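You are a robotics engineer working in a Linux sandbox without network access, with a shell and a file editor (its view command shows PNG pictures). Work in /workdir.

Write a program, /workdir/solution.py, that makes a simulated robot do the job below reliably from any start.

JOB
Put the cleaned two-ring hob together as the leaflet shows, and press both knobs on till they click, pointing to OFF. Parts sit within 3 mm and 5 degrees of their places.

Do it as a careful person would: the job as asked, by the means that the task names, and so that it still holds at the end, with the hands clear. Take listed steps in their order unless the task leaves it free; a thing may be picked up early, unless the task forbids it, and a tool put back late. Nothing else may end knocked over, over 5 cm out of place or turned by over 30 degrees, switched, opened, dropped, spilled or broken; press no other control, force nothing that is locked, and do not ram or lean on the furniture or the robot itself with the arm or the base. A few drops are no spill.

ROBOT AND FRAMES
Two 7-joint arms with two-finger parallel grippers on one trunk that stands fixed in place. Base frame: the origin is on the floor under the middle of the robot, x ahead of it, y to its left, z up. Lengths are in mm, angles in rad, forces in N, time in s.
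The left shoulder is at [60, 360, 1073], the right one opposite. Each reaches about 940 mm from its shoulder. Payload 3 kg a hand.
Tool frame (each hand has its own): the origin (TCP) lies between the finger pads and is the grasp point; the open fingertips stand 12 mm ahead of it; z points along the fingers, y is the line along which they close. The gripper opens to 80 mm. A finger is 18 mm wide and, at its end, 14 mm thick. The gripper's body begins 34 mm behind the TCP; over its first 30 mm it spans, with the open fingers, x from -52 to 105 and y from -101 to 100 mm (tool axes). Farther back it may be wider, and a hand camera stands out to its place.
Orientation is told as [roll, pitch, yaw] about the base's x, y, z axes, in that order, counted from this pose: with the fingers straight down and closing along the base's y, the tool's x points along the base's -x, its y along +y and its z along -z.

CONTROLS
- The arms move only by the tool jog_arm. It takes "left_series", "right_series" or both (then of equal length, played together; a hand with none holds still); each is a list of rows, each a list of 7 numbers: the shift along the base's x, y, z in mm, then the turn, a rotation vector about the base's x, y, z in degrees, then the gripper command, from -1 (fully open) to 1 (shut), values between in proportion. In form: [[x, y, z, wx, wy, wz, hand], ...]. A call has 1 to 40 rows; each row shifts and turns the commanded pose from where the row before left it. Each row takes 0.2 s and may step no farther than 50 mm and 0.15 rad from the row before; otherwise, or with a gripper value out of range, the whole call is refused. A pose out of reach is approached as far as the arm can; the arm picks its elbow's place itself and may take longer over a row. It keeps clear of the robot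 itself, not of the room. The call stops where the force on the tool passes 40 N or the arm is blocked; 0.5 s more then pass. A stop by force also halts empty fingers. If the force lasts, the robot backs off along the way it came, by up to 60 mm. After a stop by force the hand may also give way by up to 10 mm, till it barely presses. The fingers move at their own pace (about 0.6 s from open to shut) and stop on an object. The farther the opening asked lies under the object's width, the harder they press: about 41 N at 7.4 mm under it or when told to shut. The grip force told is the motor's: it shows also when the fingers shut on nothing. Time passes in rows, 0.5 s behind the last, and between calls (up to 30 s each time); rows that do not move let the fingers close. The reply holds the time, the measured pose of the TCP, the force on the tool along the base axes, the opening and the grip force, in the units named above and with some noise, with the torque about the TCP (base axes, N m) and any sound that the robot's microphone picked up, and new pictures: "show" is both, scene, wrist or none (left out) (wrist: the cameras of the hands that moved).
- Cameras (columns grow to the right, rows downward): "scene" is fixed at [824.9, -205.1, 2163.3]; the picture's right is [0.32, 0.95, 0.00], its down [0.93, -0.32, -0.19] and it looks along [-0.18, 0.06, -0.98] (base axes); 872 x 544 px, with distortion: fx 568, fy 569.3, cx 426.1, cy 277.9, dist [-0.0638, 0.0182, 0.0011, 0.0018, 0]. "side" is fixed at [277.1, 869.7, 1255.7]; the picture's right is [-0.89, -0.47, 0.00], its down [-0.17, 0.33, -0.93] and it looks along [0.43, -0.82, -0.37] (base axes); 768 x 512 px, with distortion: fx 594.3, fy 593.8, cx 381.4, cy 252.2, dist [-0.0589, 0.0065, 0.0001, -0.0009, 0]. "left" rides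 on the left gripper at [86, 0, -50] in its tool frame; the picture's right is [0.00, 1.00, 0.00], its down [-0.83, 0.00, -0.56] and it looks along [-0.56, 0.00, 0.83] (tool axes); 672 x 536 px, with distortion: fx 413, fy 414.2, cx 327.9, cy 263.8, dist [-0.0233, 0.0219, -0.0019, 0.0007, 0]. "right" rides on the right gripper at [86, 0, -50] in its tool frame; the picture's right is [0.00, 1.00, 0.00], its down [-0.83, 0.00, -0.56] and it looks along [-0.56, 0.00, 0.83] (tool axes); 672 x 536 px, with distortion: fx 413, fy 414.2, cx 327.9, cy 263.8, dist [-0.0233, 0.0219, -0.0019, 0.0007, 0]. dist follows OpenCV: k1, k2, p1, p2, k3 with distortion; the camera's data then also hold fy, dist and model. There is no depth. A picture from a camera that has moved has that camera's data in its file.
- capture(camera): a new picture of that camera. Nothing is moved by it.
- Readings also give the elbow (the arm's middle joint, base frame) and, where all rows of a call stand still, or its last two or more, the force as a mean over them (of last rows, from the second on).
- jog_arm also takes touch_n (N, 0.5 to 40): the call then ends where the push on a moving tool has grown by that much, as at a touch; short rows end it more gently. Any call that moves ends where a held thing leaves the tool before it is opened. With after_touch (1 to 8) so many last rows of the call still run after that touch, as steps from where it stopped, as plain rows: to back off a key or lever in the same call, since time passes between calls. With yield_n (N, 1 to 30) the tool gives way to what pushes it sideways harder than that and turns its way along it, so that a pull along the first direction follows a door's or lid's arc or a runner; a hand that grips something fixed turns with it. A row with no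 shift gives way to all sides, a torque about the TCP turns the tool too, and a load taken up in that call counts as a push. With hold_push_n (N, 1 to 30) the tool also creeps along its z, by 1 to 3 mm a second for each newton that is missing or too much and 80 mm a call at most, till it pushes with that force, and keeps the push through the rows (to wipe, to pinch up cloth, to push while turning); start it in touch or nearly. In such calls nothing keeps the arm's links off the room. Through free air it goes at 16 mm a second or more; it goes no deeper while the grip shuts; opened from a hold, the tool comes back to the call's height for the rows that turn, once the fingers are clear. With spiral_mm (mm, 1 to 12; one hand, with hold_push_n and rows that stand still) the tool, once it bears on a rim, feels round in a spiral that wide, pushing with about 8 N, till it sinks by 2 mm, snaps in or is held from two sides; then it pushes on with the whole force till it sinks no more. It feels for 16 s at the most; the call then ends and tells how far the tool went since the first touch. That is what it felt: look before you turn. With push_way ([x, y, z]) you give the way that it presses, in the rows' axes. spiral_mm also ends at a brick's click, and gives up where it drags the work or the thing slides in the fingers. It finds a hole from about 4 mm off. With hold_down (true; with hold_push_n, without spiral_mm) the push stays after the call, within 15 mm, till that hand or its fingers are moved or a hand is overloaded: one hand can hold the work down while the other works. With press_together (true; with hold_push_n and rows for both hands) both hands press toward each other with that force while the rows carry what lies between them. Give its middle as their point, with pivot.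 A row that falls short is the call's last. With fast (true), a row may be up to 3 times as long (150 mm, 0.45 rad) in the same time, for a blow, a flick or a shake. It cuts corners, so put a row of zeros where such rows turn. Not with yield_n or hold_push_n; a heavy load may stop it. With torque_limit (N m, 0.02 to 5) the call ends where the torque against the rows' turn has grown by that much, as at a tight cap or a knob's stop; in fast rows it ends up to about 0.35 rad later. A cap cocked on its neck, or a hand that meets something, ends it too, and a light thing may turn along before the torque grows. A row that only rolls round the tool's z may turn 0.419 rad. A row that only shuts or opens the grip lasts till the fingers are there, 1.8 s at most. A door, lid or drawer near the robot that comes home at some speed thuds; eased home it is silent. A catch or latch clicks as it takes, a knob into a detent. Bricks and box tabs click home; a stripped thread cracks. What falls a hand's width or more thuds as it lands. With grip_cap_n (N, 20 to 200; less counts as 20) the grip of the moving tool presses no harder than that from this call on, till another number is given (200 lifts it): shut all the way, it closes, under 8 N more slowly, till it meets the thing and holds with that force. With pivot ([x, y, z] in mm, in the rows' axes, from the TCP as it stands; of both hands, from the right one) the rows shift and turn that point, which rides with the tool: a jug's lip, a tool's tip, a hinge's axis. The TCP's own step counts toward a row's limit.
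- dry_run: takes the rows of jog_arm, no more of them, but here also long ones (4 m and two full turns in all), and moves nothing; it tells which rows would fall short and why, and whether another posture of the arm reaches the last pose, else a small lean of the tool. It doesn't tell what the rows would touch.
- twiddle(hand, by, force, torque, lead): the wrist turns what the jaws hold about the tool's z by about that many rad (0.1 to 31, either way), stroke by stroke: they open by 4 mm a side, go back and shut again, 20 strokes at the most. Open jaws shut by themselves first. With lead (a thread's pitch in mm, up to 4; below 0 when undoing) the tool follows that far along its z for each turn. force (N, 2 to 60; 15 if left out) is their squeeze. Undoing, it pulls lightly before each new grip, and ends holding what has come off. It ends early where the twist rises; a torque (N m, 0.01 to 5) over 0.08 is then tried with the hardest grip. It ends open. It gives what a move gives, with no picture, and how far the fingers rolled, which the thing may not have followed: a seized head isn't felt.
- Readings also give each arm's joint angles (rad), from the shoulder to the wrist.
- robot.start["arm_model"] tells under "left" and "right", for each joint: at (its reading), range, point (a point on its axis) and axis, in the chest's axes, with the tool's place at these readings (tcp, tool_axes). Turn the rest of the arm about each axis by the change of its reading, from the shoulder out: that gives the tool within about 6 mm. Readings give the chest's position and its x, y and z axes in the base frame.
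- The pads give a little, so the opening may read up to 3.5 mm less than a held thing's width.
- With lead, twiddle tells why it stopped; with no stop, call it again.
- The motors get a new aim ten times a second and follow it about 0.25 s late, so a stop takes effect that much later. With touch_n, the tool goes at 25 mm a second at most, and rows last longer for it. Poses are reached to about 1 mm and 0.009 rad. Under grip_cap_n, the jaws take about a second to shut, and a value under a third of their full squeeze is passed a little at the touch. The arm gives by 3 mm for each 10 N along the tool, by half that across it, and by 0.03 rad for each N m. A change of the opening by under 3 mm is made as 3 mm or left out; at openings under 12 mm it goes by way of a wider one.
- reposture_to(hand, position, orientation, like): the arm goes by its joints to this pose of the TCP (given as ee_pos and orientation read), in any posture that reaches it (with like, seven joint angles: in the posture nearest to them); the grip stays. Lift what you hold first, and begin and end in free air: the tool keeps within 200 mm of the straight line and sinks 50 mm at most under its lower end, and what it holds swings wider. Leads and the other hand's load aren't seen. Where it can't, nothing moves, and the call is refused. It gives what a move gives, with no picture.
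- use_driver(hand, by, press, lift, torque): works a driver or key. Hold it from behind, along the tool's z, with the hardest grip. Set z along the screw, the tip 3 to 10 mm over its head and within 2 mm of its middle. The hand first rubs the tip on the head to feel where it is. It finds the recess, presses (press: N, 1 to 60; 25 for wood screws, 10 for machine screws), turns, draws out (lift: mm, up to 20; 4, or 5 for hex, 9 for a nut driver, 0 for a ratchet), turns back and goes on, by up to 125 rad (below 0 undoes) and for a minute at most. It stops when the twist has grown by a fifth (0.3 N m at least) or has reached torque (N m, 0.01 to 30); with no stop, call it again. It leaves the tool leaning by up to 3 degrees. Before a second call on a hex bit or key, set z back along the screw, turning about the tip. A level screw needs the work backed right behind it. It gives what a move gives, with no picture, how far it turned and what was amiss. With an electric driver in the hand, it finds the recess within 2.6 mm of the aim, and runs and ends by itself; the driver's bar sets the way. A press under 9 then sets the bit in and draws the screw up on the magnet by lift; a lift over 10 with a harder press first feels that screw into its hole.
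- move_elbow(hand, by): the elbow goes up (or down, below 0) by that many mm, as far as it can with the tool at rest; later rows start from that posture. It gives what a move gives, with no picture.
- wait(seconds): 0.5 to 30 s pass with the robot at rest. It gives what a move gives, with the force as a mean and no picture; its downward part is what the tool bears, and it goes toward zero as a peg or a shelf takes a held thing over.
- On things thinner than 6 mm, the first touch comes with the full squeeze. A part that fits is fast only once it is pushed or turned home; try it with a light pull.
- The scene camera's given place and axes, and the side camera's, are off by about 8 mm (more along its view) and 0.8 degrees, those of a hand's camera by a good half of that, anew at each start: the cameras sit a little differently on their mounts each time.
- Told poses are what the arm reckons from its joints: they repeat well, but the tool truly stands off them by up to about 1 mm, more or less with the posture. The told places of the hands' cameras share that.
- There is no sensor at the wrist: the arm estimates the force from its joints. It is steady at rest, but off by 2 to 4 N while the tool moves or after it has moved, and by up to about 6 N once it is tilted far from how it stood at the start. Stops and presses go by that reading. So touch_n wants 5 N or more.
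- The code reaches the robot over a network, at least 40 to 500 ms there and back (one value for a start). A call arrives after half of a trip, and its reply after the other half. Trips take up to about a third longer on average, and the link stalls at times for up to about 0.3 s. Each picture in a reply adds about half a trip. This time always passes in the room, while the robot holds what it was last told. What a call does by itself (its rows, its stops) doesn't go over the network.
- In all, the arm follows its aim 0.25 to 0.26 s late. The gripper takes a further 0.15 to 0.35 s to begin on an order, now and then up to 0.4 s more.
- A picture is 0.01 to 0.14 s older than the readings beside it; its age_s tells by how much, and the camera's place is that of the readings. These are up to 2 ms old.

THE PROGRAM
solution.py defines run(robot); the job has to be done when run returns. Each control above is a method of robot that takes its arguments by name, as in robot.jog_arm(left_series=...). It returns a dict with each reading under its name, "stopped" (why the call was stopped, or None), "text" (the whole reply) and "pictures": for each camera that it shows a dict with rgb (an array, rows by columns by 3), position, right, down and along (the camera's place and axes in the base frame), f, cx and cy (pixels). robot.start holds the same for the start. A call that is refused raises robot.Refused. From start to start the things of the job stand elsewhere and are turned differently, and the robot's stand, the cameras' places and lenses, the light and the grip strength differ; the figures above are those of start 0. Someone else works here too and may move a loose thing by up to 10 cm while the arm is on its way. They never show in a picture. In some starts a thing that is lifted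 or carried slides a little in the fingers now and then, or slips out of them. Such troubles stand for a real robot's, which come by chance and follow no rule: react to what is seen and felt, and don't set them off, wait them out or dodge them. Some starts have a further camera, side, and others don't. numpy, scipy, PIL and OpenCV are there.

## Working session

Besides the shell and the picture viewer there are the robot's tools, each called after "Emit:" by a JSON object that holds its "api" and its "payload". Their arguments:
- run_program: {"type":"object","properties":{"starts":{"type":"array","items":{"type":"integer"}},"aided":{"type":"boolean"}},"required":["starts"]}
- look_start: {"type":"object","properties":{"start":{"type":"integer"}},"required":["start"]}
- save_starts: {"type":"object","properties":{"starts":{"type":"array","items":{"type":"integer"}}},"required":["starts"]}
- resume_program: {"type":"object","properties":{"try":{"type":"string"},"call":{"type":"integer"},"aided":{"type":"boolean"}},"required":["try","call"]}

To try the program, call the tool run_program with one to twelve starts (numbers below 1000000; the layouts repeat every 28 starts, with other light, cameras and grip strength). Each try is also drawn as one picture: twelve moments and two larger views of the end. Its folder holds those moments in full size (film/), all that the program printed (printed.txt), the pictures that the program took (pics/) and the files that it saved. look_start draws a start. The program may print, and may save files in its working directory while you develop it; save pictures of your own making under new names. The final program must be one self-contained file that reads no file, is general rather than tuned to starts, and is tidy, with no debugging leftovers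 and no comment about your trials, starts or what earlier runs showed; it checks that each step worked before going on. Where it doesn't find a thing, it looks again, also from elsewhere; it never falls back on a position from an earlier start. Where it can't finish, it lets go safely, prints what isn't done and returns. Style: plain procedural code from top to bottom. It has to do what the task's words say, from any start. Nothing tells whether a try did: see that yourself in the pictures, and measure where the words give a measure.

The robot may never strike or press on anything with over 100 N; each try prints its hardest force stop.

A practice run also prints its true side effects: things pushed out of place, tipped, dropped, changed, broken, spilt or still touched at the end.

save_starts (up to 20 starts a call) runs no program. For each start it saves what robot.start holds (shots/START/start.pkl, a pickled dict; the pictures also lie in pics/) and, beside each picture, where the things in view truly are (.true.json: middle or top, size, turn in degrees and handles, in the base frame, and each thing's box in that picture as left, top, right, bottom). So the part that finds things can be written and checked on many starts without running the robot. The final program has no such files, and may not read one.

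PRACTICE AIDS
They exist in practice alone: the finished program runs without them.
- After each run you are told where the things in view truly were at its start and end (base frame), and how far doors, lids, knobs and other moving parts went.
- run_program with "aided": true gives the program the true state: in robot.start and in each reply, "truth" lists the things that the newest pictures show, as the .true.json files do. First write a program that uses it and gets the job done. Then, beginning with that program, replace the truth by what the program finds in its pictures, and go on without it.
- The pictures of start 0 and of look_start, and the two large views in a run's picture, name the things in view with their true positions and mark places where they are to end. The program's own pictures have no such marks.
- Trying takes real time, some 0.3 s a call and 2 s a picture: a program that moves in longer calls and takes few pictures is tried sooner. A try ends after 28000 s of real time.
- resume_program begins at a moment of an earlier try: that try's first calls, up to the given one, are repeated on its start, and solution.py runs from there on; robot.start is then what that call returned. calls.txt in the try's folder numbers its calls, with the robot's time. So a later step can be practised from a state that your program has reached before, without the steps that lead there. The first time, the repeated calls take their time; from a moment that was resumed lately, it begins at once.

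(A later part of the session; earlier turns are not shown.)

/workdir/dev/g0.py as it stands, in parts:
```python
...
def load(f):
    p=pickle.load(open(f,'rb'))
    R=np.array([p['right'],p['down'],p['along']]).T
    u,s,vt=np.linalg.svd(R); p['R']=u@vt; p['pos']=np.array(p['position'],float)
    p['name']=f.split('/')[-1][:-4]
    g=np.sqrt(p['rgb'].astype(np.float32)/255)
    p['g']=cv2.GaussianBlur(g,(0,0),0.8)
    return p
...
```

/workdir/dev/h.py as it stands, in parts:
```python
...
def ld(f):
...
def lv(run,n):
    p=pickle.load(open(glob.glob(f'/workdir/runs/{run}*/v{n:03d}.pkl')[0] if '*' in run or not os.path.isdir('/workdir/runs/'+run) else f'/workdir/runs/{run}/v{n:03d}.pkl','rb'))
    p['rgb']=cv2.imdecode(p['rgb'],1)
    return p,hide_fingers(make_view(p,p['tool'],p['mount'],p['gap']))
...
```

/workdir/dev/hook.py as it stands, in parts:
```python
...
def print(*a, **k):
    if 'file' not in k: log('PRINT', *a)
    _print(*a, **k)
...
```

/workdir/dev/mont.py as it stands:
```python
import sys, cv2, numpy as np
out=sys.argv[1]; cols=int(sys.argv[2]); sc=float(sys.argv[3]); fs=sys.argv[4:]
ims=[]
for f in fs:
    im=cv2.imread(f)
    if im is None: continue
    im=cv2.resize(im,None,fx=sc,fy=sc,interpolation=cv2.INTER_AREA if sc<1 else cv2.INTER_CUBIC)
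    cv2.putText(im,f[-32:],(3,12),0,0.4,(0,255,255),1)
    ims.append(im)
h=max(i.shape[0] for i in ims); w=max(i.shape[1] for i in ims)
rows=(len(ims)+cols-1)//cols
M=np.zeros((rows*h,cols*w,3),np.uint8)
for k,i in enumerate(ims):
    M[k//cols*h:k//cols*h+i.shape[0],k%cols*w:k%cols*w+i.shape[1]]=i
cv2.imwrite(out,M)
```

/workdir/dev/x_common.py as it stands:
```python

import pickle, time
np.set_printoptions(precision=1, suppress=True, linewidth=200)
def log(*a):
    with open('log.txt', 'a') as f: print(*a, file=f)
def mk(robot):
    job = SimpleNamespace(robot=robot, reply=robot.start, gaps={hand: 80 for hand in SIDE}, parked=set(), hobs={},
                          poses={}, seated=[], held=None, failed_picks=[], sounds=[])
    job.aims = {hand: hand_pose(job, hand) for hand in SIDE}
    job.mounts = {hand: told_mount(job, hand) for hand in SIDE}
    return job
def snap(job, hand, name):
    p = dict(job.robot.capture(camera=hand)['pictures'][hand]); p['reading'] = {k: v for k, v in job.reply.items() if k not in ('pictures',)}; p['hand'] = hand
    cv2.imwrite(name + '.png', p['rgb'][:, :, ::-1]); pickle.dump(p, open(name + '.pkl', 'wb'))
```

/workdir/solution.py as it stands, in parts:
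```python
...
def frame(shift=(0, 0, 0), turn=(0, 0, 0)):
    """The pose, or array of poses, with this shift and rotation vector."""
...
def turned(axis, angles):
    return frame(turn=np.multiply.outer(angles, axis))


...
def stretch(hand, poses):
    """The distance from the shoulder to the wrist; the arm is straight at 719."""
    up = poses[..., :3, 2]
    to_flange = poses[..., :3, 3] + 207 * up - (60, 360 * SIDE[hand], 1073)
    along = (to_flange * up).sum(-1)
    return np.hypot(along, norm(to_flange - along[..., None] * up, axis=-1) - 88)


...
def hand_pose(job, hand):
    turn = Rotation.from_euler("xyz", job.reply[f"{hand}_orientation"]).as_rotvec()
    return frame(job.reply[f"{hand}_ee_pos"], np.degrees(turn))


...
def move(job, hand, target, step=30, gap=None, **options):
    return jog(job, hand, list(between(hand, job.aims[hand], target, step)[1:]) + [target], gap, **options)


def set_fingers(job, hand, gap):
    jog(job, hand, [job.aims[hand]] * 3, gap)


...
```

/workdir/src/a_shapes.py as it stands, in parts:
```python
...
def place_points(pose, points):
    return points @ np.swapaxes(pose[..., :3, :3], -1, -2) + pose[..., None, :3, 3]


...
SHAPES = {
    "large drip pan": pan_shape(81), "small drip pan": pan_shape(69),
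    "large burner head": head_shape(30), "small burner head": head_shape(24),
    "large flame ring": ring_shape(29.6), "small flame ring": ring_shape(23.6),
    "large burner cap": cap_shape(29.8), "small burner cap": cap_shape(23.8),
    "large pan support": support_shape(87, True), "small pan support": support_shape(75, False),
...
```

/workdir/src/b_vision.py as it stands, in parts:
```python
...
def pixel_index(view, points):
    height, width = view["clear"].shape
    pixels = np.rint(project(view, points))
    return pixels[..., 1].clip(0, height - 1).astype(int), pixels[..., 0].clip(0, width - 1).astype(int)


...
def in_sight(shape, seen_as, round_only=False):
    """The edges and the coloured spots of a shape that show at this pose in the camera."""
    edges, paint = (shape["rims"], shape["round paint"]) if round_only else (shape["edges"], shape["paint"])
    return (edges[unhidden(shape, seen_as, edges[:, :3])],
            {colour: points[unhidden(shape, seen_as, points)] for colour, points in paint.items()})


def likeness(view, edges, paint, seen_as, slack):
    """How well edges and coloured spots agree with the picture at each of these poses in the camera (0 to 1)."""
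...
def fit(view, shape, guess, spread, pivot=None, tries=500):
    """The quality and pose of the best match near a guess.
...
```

```bash
cd /workdir && grep -l "leant" runs/012_start*/log.txt; python3 dev/mont.py /tmp/a.png 4 0.7 runs/012_start5/o028.jpg runs/012_start5/o030.jpg runs/012_start22/o023.jpg runs/012_start22/o025.jpg runs/012_start8/o020.jpg runs/012_start8/o021.jpg runs/010_start8/g0.png shots/8/pics/000_scene.png; cat shots/8/pics/000_scene.json | tr -d ' \n' | cut -c1-500
```

```text
runs/012_start22/log.txt
{"position":[361.3,-199.4,2176.6],"right":[0.3732,-0.9277,0.0],"down":[-0.8949,-0.36,-0.2635],"along":[0.2445,0.0984,-0.9646],"f":610.8,"cx":426.1,"cy":277.9,"fy":612.1,"dist":[-0.0638,0.0182,0.0011,0.0018,0],"model":"radial","age_s":0.038}
```

View /tmp/a.png

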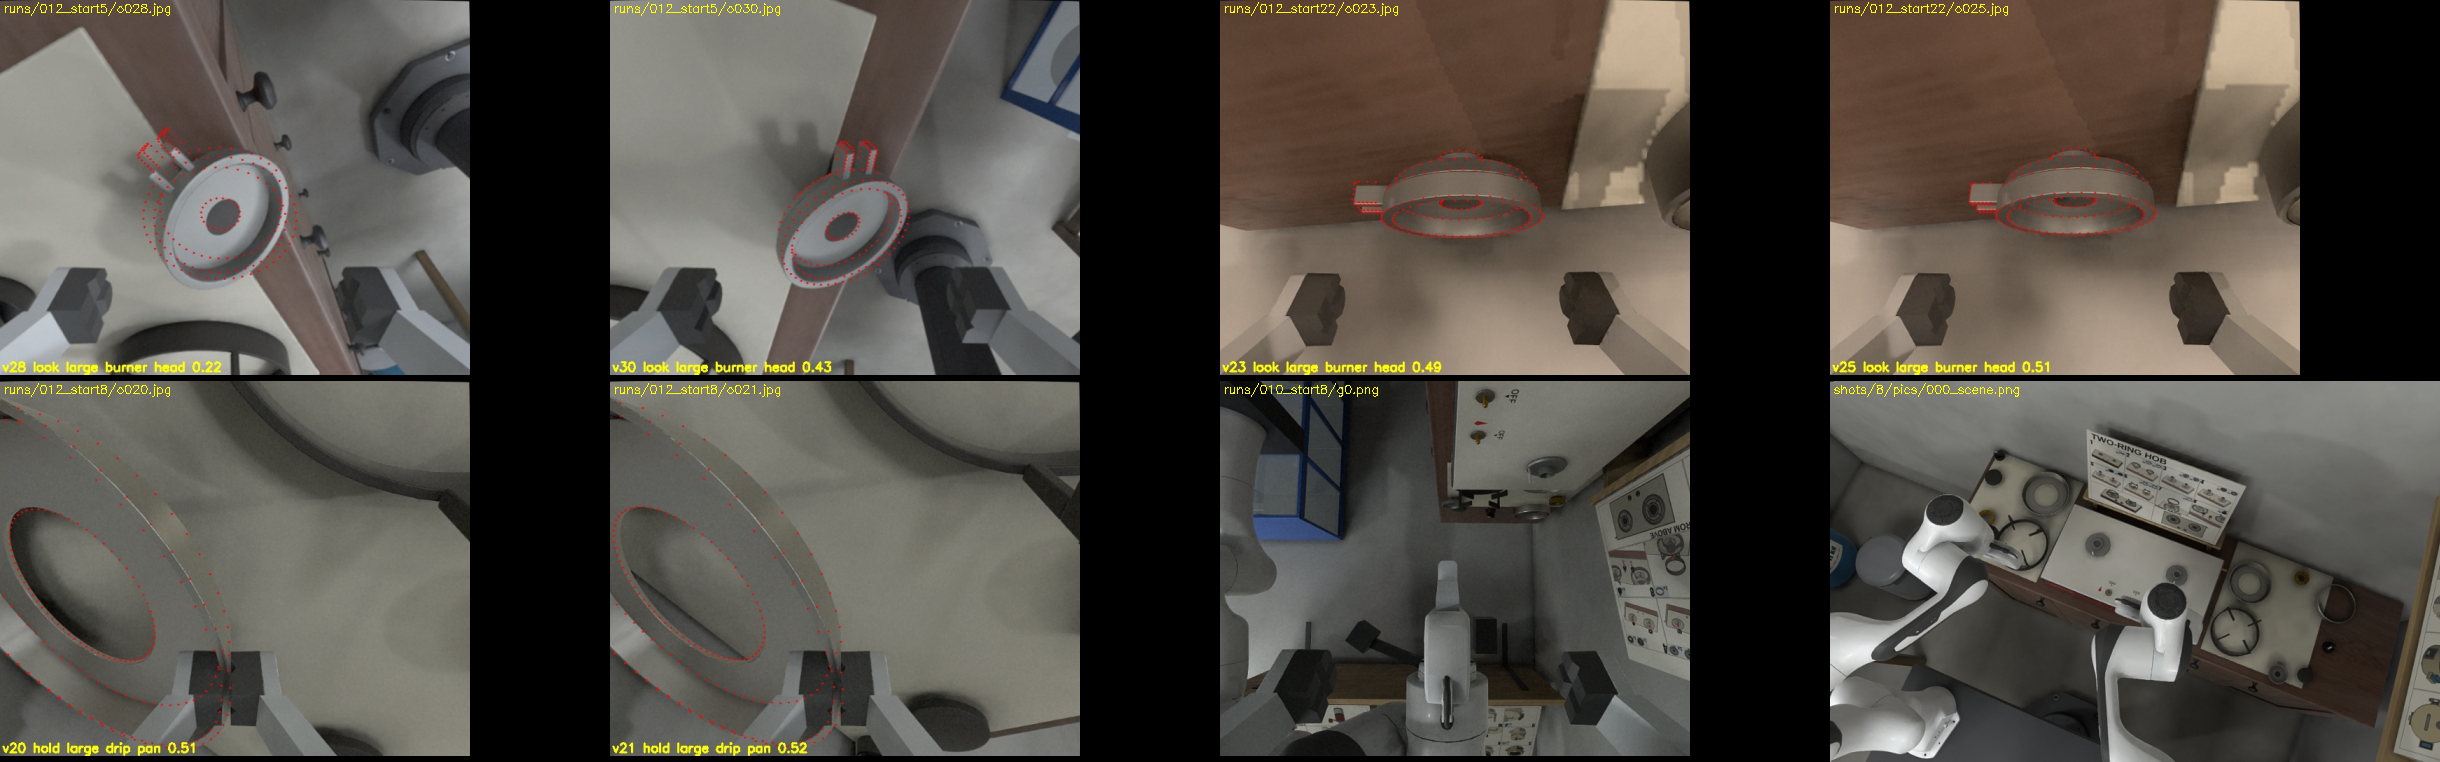

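```bash
cd /workdir && export OMP_NUM_THREADS=1 && cat > /tmp/t.py <<'EOF'
exec(open('/workdir/dev/h.py').read())
import json
p=ld('runs/010_start8/g0.pkl'); K=np.array([[p["f"],0,p["cx"]],[0,p["fy"],p["cy"]],[0,0,1]])
col=p['rgb'][:,560].astype(int); print([(i,int(col[i].sum())) for i in range(380,480,3)])
col=p['rgb'][:,140].astype(int); print([(i,int(col[i].sum())) for i in range(400,480,3)])
def ray(p,K,uv):
    n=cv2.undistortPoints(np.array([[uv]],float),K,np.array(p['dist']))[0,0]
    return np.array(p['position']),np.array(p['right'])*n[0]+np.array(p['down'])*n[1]+np.array(p['along'])
for uv in [(420,408),(420,454),(420,463),(407,347),(407,408),(435,441)]:
    o,d=ray(p,K,uv); print(uv,[ (o+d*(y-o[1])/d[1]).round() for y in (-750,-800,-850,-1050,-1100)])
q=json.load(open('shots/8/pics/000_scene.json')); K=np.array([[q["f"],0,q["cx"]],[0,q["fy"],q["cy"]],[0,0,1]])
for uv in [(822,300),(790,540),(850,180)]:
    o,d=ray(q,K,uv); print(uv,[ (o+d*(z-o[2])/d[2]).round() for z in (1400,1450,1500)])
im=cv2.imread('shots/8/pics/000_scene.png'); print([(i,im[400,i].tolist()) for i in range(790,850,4)])
o,d=ray(q,K,(812,400)); print([ (o+d*(z-o[2])/d[2]).round() for z in (1400,1450,1500)])
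for run,n,name in [('012_start22',25,'large burner head'),('012_start22',24,'large burner head'),('012_start8',20,'large drip pan')]:
    p,v=lv(run,n); P=p['poses'][name]; s,P=fit(v,SHAPES[name],P,(2,2,2,3,3,3)); sa=v['eye']@P; e,pa=in_sight(SHAPES[name],sa)
    print(n,s,likeness(v,e,{},sa,1.8),{c:(v['paint'][c][pixel_index(v,place_points(sa,x))].round(1),v['layers'][pixel_index(v,place_points(sa,x))].mean(0)) for c,x in pa.items()})
EOF
python3 /tmp/t.py 2>&1 | cut -c1-700; grep -B3 -A3 leant runs/012_start22/log.txt | head -5 | cut -c1-200
```

```text
[(380, 243), (383, 238), (386, 241), (389, 242), (392, 234), (395, 247), (398, 255), (401, 263), (404, 247), (407, 251), (410, 267), (413, 264), (416, 249), (419, 256), (422, 253), (425, 266), (428, 302), (431, 69), (434, 68), (437, 69), (440, 76), (443, 72), (446, 79), (449, 112), (452, 106), (455, 483), (458, 426), (461, 402), (464, 384), (467, 369), (470, 362), (473, 374), (476, 374), (479, 369)]
[(400, 47), (403, 74), (406, 57), (409, 73), (412, 63), (415, 58), (418, 72), (421, 67), (424, 101), (427, 96), (430, 82), (433, 97), (436, 86), (439, 82), (442, 75), (445, 72), (448, 66), (451, 74), (454, 65), (457, 65), (460, 57), (463, 69), (466, 71), (469, 82), (472, 82), (475, 82), (478, 103)]
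(420, 408) [array([ 779., -750., 1356.]), array([ 790., -800., 1368.]), array([ 801., -850., 1380.]), array([  844., -1050.,  1427.]), array([  855., -1100.,  1439.])]
(420, 454) [array([ 777., -750., 1462.]), array([ 788., -800., 1479.]), array([ 798., -850., 1496.]), array([  842., -1050.,  1564.]), array([  852., -1100.,  1581.])]
(420, 463) [array([ 777., -750., 1483.]), array([ 787., -800., 1501.]), array([ 798., -850., 1519.]), array([  841., -1050.,  1591.]), array([  852., -1100.,  1609.])]
(407, 347) [array([ 750., -750., 1212.]), array([ 760., -800., 1217.]), array([ 769., -850., 1222.]), array([  807., -1050.,  1241.]), array([  816., -1100.,  1245.])]
(407, 408) [array([ 748., -750., 1356.]), array([ 757., -800., 1368.]), array([ 767., -850., 1380.]), array([  804., -1050.,  1427.]), array([  813., -1100.,  1439.])]
(435, 441) [array([ 813., -750., 1432.]), array([ 826., -800., 1448.]), array([ 838., -850., 1463.]), array([  888., -1050.,  1526.]), array([  901., -1100.,  1541.])]
(822, 300) [array([ 727., -621., 1400.]), array([ 704., -594., 1450.]), array([ 680., -567., 1500.])]
(790, 540) [array([ 418., -650., 1400.]), array([ 415., -621., 1450.]), array([ 411., -592., 1500.])]
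(850, 180) [array([ 916., -623., 1400.]), array([ 880., -596., 1450.]), array([ 844., -569., 1500.])]
[(790, [26, 33, 45]), (794, [20, 27, 38]), (798, [25, 31, 42]), (802, [23, 23, 24]), (806, [30, 30, 30]), (810, [35, 36, 35]), (814, [64, 83, 94]), (818, [56, 81, 96]), (822, [62, 86, 101]), (826, [43, 62, 74]), (830, [36, 53, 64]), (834, [50, 62, 67]), (838, [126, 136, 139]), (842, [114, 124, 126]), (846, [54, 66, 71])]
[array([ 593., -637., 1400.]), array([ 578., -609., 1450.]), array([ 563., -581., 1500.])]
25 0.5120371839203532 0.7485586802125727 {'black': (array([1., 1., 1., 1.], dtype=float32), array([0.34, 0.02, 0.  ], dtype=float32)), 'grey': (array([0.5, 0.6, 0.7, 0.4, 0.3, 0.2, 0.2, 0.4, 0.5, 0.4, 0.7, 0.6], dtype=float32), array([ 0.41,  0.  , -0.  ], dtype=float32))}
24 0.8014824254122421 0.8352904388829666 {'black': (array([1. , 1. , 0.7, 1. ], dtype=float32), array([0.3 , 0.03, 0.01], dtype=float32)), 'grey': (array([1., 1., 1., 1., 1., 1., 1., 1., 1., 1., 1., 1.], dtype=float32), array([ 0.51, -0.  , -0.01], dtype=float32))}
20 0.17847337856864434 0.19936970633019369 {'grey': (array([0., 1., 1., 1., 1., 1., 1., 1., 1., 1., 1., 0.], dtype=float32), array([0.55, 0.  , 0.  ], dtype=float32))}
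   pick plan None
PRINT large burner head: no way to grip the large burner head
      #296 r {} [ 614.4 -745.7 1143. ] F [-0.8, -0.4, 1.1] gap 79.5 stopped in row 3 (right hand): the arm was blocked; the commanded pose is now the measured one []
      SHORT #296 right goal (614.6,-746.1,1159.3 y-0.1 t1.8) now (614.4,-745.7,1143.0 y-0.2 t1.8) q [-0.489, 0.408, -0.147, 1.323, 0.037, 1.438, -0.628] elbow [231.0, -465.0, 1331.0] reach 662 ["right
   pick plan None
```

```bash
cd /workdir && cat > dev/x2.py <<'EOF'

def run(robot):
    job = mk(robot); job.gaps['left'] = 73
    def rep(tag):
        log(tag, hand_pose(job, 'left')[:3, 3], job.reply['left_orientation'], job.reply['left_joint angles'], job.reply['left_elbow'], job.reply['left_wrist_force'],
            [l for l in job.reply['text'].splitlines() if not l.startswith(('left_', 'right_', 'time', 'chest', 'truth'))][:5])
    rep('start')
    for z in (1000, 1010, 1010):
        r = move(job, 'left', frame((735, 50, z)), gap=80); rep(r)
    r = move(job, 'left', frame((735, 50, 1010), -15 * Z), gap=80); rep(r)
EOF
cat src/[a-e]_*.py dev/x_common.py dev/x2.py > solution.py
```

```text
(no output)
```

Emit:
{"api": "resume_program", "payload": {"try": "011_start2", "call": 206}}

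```text
start 2: the program ran to its end; ended at 550 s after 6 calls; force stops 0; side effects: none; picture: runs/013_start2/film.png
truly, at the start (base frame, mm): large drip pan middle [851.0, 305.0, 832.0], turned -90.0 degrees; large burner head middle [597.0, -598.0, 836.0], turned -50.0 degrees; large flame ring middle [691.0, 455.0, 832.0], turned -90.0 degrees; large burner cap middle [789.0, 500.0, 830.0], turned -172.0 degrees; large pan support middle [654.0, 300.0, 861.0], turned -90.0 degrees; small drip pan middle [831.0, -455.0, 832.0], turned -90.0 degrees; small burner head middle [585.0, 471.0, 836.0], turned -49.0 degrees; small flame ring middle [691.0, -580.0, 832.0], turned -90.0 degrees; small burner cap middle [726.0, -655.0, 830.0], turned -90.0 degrees; small pan support middle [644.0, -450.0, 856.0], turned -90.0 degrees; wok ring middle [873.0, -624.0, 835.0], turned 53.0 degrees; two-ring hob knob middle [901.0, 492.0, 837.0], turned -72.0 degrees; two-ring hob knob middle [608.0, -741.0, 834.0], turned 84.0 degrees; leaflet middle [898.0, -80.0, 1090.0], turned -90.0 degrees; two-ring hob middle [701.0, -90.0, 875.0], turned -90.0 degrees
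truly, at the end (base frame, mm): large drip pan middle [730.0, 49.0, 907.0], turned -122.0 degrees; large burner head middle [724.0, 50.0, 917.0], turned -90.0 degrees; large flame ring middle [730.0, 50.0, 931.0], turned -90.0 degrees; large burner cap middle [730.0, 49.0, 942.0], turned -172.0 degrees; large pan support middle [654.0, 300.0, 861.0], turned -90.0 degrees; small drip pan middle [730.0, -215.0, 907.0], turned -46.0 degrees; small burner head middle [725.0, -215.0, 917.0], turned -90.0 degrees; small flame ring middle [731.0, -216.0, 931.0], turned -90.0 degrees; small burner cap middle [726.0, -655.0, 830.0], turned -90.0 degrees; small pan support middle [644.0, -450.0, 856.0], turned -90.0 degrees; wok ring middle [873.0, -624.0, 835.0], turned 53.0 degrees; two-ring hob knob middle [901.0, 492.0, 837.0], turned -72.0 degrees; two-ring hob knob middle [608.0, -741.0, 834.0], turned 84.0 degrees; two-ring hob middle [701.0, -90.0, 875.0], turned -90.0 degrees; leaflet middle [898.0, -80.0, 1090.0], turned -90.0 degrees; drying mat middle [750.0, 370.0, 821.0], turned -90.0 degrees
truly, parts that move: top left dish cupboard drawer slides from 0 (shut) to 308 (open) mm: 0 at the start, 0 to 0 on the way, 0 at the end; top right dish cupboard drawer slides from 0 (shut) to 308 (open) mm: 0 at the start, 0 to 0 on the way, 0 at the end; left dish cupboard door turns from 0 (shut) to 108 (open) degrees: 0 at the start, 0 to 0 on the way, 0 at the end
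```

```bash
cd /workdir; cut -c1-500 runs/013_start2/log.txt; python3 - <<'EOF'
import pickle,numpy as np
np.set_printoptions(precision=4,suppress=True)
j=pickle.load(open('runs/011_start2/job0189.pkl','rb'))
for k in ('aims','mounts','hobs'):
    for h,m in j[k].items(): print(k,h,np.linalg.det(m[:3,:3]))
EOF
```

```text
start [ 729.9   50.8 1006.8] [0.005, 0.002, -0.003] [2.859, -1.283, -1.602, 1.171, -1.295, 1.658, 0.89] [374.9, 366.0, 1160.2] [0.8, 2.3, -2.5] ['left hand out of reach, approached as far as the arm can: row 1 (row 1: joint 1 at its end (1 is at the shoulder); short by 6.0 mm and 0.0 rad)', "left joints allow a turn about the tool's z of: [4.538, -1.047]"]
False [ 732.4   51.8 1004.3] [0.005, 0.002, 0.005] [2.864, -1.286, -1.607, 1.159, -1.297, 1.656, 0.892] [375.0, 364.0, 1159.0] [0.2, 1.7, -1.5] ['left hand out of reach, approached as far as the arm can: row 1 (row 1: joint 1 at its end (1 is at the shoulder); short by 5.0 mm and 0.0 rad)', "left joints allow a turn about the tool's z of: [4.538, -1.047]"]
False [ 732.4   52.4 1005.5] [-0.004, 0.002, 0.005] [2.857, -1.307, -1.576, 1.164, -1.323, 1.667, 0.895] [376.2, 367.0, 1154.9] [0.6, 2.2, -1.7] ['left hand out of reach, approached as far as the arm can: row 1 (row 1: joint 1 at its end (1 is at the shoulder); short by 5.0 mm and 0.0 rad)', "left joints allow a turn about the tool's z of: [4.538, -1.047]"]
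False [ 733.4   52.  1006.8] [-0.004, -0.007, 0.005] [2.854, -1.304, -1.578, 1.169, -1.326, 1.662, 0.899] [375.9, 367.0, 1155.8] [-0.4, 2.6, -0.8] ['left hand out of reach, approached as far as the arm can: row 1 (row 1: joint 1 at its end (1 is at the shoulder); short by 5.0 mm and 0.0 rad)', "left joints allow a turn about the tool's z of: [4.538, -1.047]"]
False [ 734.3   54.2 1008.4] [0.0, -0.003, -0.145] [2.857, -1.276, -1.613, 1.161, -1.286, 1.648, 0.737] [373.9, 365.9, 1162.1] [-2.2, 0.9, -0.2] ["left joints allow a turn about the tool's z of: [4.363, -1.222]"]
aims left 0.9999999999999998
aims right 0.9999999999999997
mounts left 0.9999999999999994
mounts right 0.9999999999999999
hobs left 0.9999999999999998
hobs right 0.9999999999999999
```

```bash
cd /workdir && cat > dev/x2.py <<'EOF'

def run(robot):
    job = mk(robot); job.gaps['left'] = 80
    def rep(tag):
        log(tag, job.reply['time'], hand_pose(job, 'left')[:3, 3], job.reply['left_orientation'], job.reply['left_joint angles'], job.reply['left_elbow'], job.reply['left_wrist_force'],
            [l for l in job.reply['text'].splitlines() if not l.startswith(('left_', 'right_', 'time', 'chest', 'truth'))][:5])
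    r = move(job, 'left', frame((500, 430, 1090)), gap=80); rep(r)
    job.reply = robot.reposture_to(hand='left', position=[500, 430, 1090], orientation=[0, 0, 0], like=[0, 0, 0, 2, 0, 1.2, 0]); rep('repo')
    job.aims['left'] = hand_pose(job, 'left')
    r = move(job, 'left', frame((735, 50, 1010)), gap=80); rep(r)
    r = move(job, 'left', frame((735, 50, 1010)), gap=0); set_fingers(job, 'left', 0)
    for i in range(5):
        set_fingers(job, 'left', 0); log(job.reply['left_finger_gap'], job.reply['left_grasp_force'])
    for p in (0, -15, -25, -33, 0):
        for y in (0, 90, -90, 0):
            r = move(job, 'left', frame((570, 480, 960), y * Z) @ turned(Y, p)); log(p, y, r, '%.0f' % stretch('left', job.aims['left']), job.reply['left_joint angles'])
EOF
cat src/[a-e]_*.py dev/x_common.py dev/x2.py > solution.py
```

```text
(no output)
```

Emit:
{"api": "resume_program", "payload": {"try": "011_start2", "call": 206}}

```text
start 2: the program ran to its end; ended at 651 s after 32 calls; force stops 0; side effects: none; picture: runs/014_start2/film.png
truly, at the start (base frame, mm): large drip pan middle [851.0, 305.0, 832.0], turned -90.0 degrees; large burner head middle [597.0, -598.0, 836.0], turned -50.0 degrees; large flame ring middle [691.0, 455.0, 832.0], turned -90.0 degrees; large burner cap middle [789.0, 500.0, 830.0], turned -172.0 degrees; large pan support middle [654.0, 300.0, 861.0], turned -90.0 degrees; small drip pan middle [831.0, -455.0, 832.0], turned -90.0 degrees; small burner head middle [585.0, 471.0, 836.0], turned -49.0 degrees; small flame ring middle [691.0, -580.0, 832.0], turned -90.0 degrees; small burner cap middle [726.0, -655.0, 830.0], turned -90.0 degrees; small pan support middle [644.0, -450.0, 856.0],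 turned -90.0 degrees; wok ring middle [873.0, -624.0, 835.0], turned 53.0 degrees; two-ring hob knob middle [901.0, 492.0, 837.0], turned -72.0 degrees; two-ring hob knob middle [608.0, -741.0, 834.0], turned 84.0 degrees; leaflet middle [898.0, -80.0, 1090.0], turned -90.0 degrees; two-ring hob middle [701.0, -90.0, 875.0], turned -90.0 degrees
truly, at the end (base frame, mm): large drip pan middle [730.0, 49.0, 907.0], turned -122.0 degrees; large burner head middle [724.0, 50.0, 917.0], turned -90.0 degrees; large flame ring middle [730.0, 50.0, 931.0], turned -90.0 degrees; large burner cap middle [730.0, 49.0, 942.0], turned -172.0 degrees; large pan support middle [654.0, 300.0, 861.0], turned -90.0 degrees; small drip pan middle [730.0, -215.0, 907.0], turned -46.0 degrees; small burner head middle [725.0, -215.0, 917.0], turned -90.0 degrees; small flame ring middle [731.0, -216.0, 931.0], turned -90.0 degrees; small burner cap middle [726.0, -655.0, 830.0], turned -90.0 degrees; small pan support middle [644.0, -450.0, 856.0], turned -90.0 degrees; wok ring middle [873.0, -624.0, 835.0], turned 53.0 degrees; two-ring hob knob middle [901.0, 492.0, 837.0], turned -72.0 degrees; two-ring hob knob middle [608.0, -741.0, 834.0], turned 84.0 degrees; drying mat middle [750.0, 370.0, 821.0], turned -90.0 degrees; drying mat middle [750.0, -535.0, 821.0], turned -90.0 degrees
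```

```bash
cd /workdir; cut -c1-330 runs/014_start2/log.txt
```

```text
True 549.4 [ 499.6  430.4 1090.2] [-0.002, -0.004, 0.002] [1.515, -1.435, -1.072, 2.253, -1.136, 1.854, 0.728] [115.0, 671.1, 1155.0] [0.6, 0.4, 1.1] ["left joints allow a turn about the tool's z of: [4.363, -1.92]"]
repo 553.4 [ 500.2  429.7 1089.7] [0.002, 0.002, 0.002] [-0.283, -0.323, 0.119, 2.365, 0.038, 1.098, -0.187] [41.2, 344.0, 1398.9] [-0.5, 1.5, 0.9] []
True 557.8 [ 735.2   51.  1010.6] [0.0, -0.004, -0.005] [0.204, 0.712, 0.339, 1.215, -0.23, 1.248, 0.532] [314.0, 279.0, 1260.9] [-1.4, 1.0, -0.7] ["left joints allow a turn about the tool's z of: [4.363, -1.571]"]
0.0 28.3
0.0 28.0
0.0 28.1
0.0 28.0
0.0 27.9
0 0 True 446 [-0.36, 0.08, 0.127, 2.279, -0.009, 0.785, -0.223]
0 90 True 446 [-0.279, 0.079, 0.049, 2.283, -0.007, 0.78, 1.354]
0 -90 True 446 [-0.375, 0.08, 0.147, 2.279, -0.014, 0.784, -1.791]
0 0 True 446 [-0.298, 0.079, 0.07, 2.281, -0.012, 0.782, -0.218]
-15 0 True 392 [-0.305, 0.005, 0.073, 2.468, 0.143, 0.417, -0.354]
-15 90 True 434 [-0.218, 0.066, 0.044, 2.313, -0.386, 0.752, 1.679]
-15 -90 True 461 [-0.44, 0.117, 0.147, 2.22, 0.298, 0.906, -2.066]
-15 0 True 392 [-0.34, 0.003, 0.11, 2.47, 0.138, 0.414, -0.349]
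-25 0 True 361 [-0.316, -0.003, 0.126, 2.552, 0.454, 0.182, -0.618]
-25 90 True 429 [-0.26, 0.079, 0.129, 2.304, -0.637, 0.806, 1.897]
-25 -90 True 471 [-0.661, 0.161, 0.323, 2.175, 0.426, 1.004, -2.176]
-25 0 True 361 [-0.517, -0.007, 0.328, 2.553, 0.449, 0.183, -0.613]
-33 0 True 340 [-0.475, 0.021, 0.377, 2.525, 1.112, 0.051, -1.199]
-33 90 True 426 [-0.401, 0.101, 0.314, 2.293, -0.826, 0.887, 2.063]
-33 -90 True 481 [-0.887, 0.227, 0.517, 2.131, 0.482, 1.089, -2.227]
-33 0 True 340 [-0.675, 0.023, 0.574, 2.525, 1.108, 0.051, -1.196]
0 0 True 446 [-0.698, 0.089, 0.469, 2.279, -0.056, 0.785, -0.188]
0 90 True 446 [-0.588, 0.084, 0.358, 2.281, -0.033, 0.782, 1.361]
0 -90 True 446 [-0.801, 0.098, 0.572, 2.276, -0.079, 0.789, -1.745]
0 0 True 446 [-0.679, 0.089, 0.45, 2.279, -0.051, 0.785, -0.197]
```

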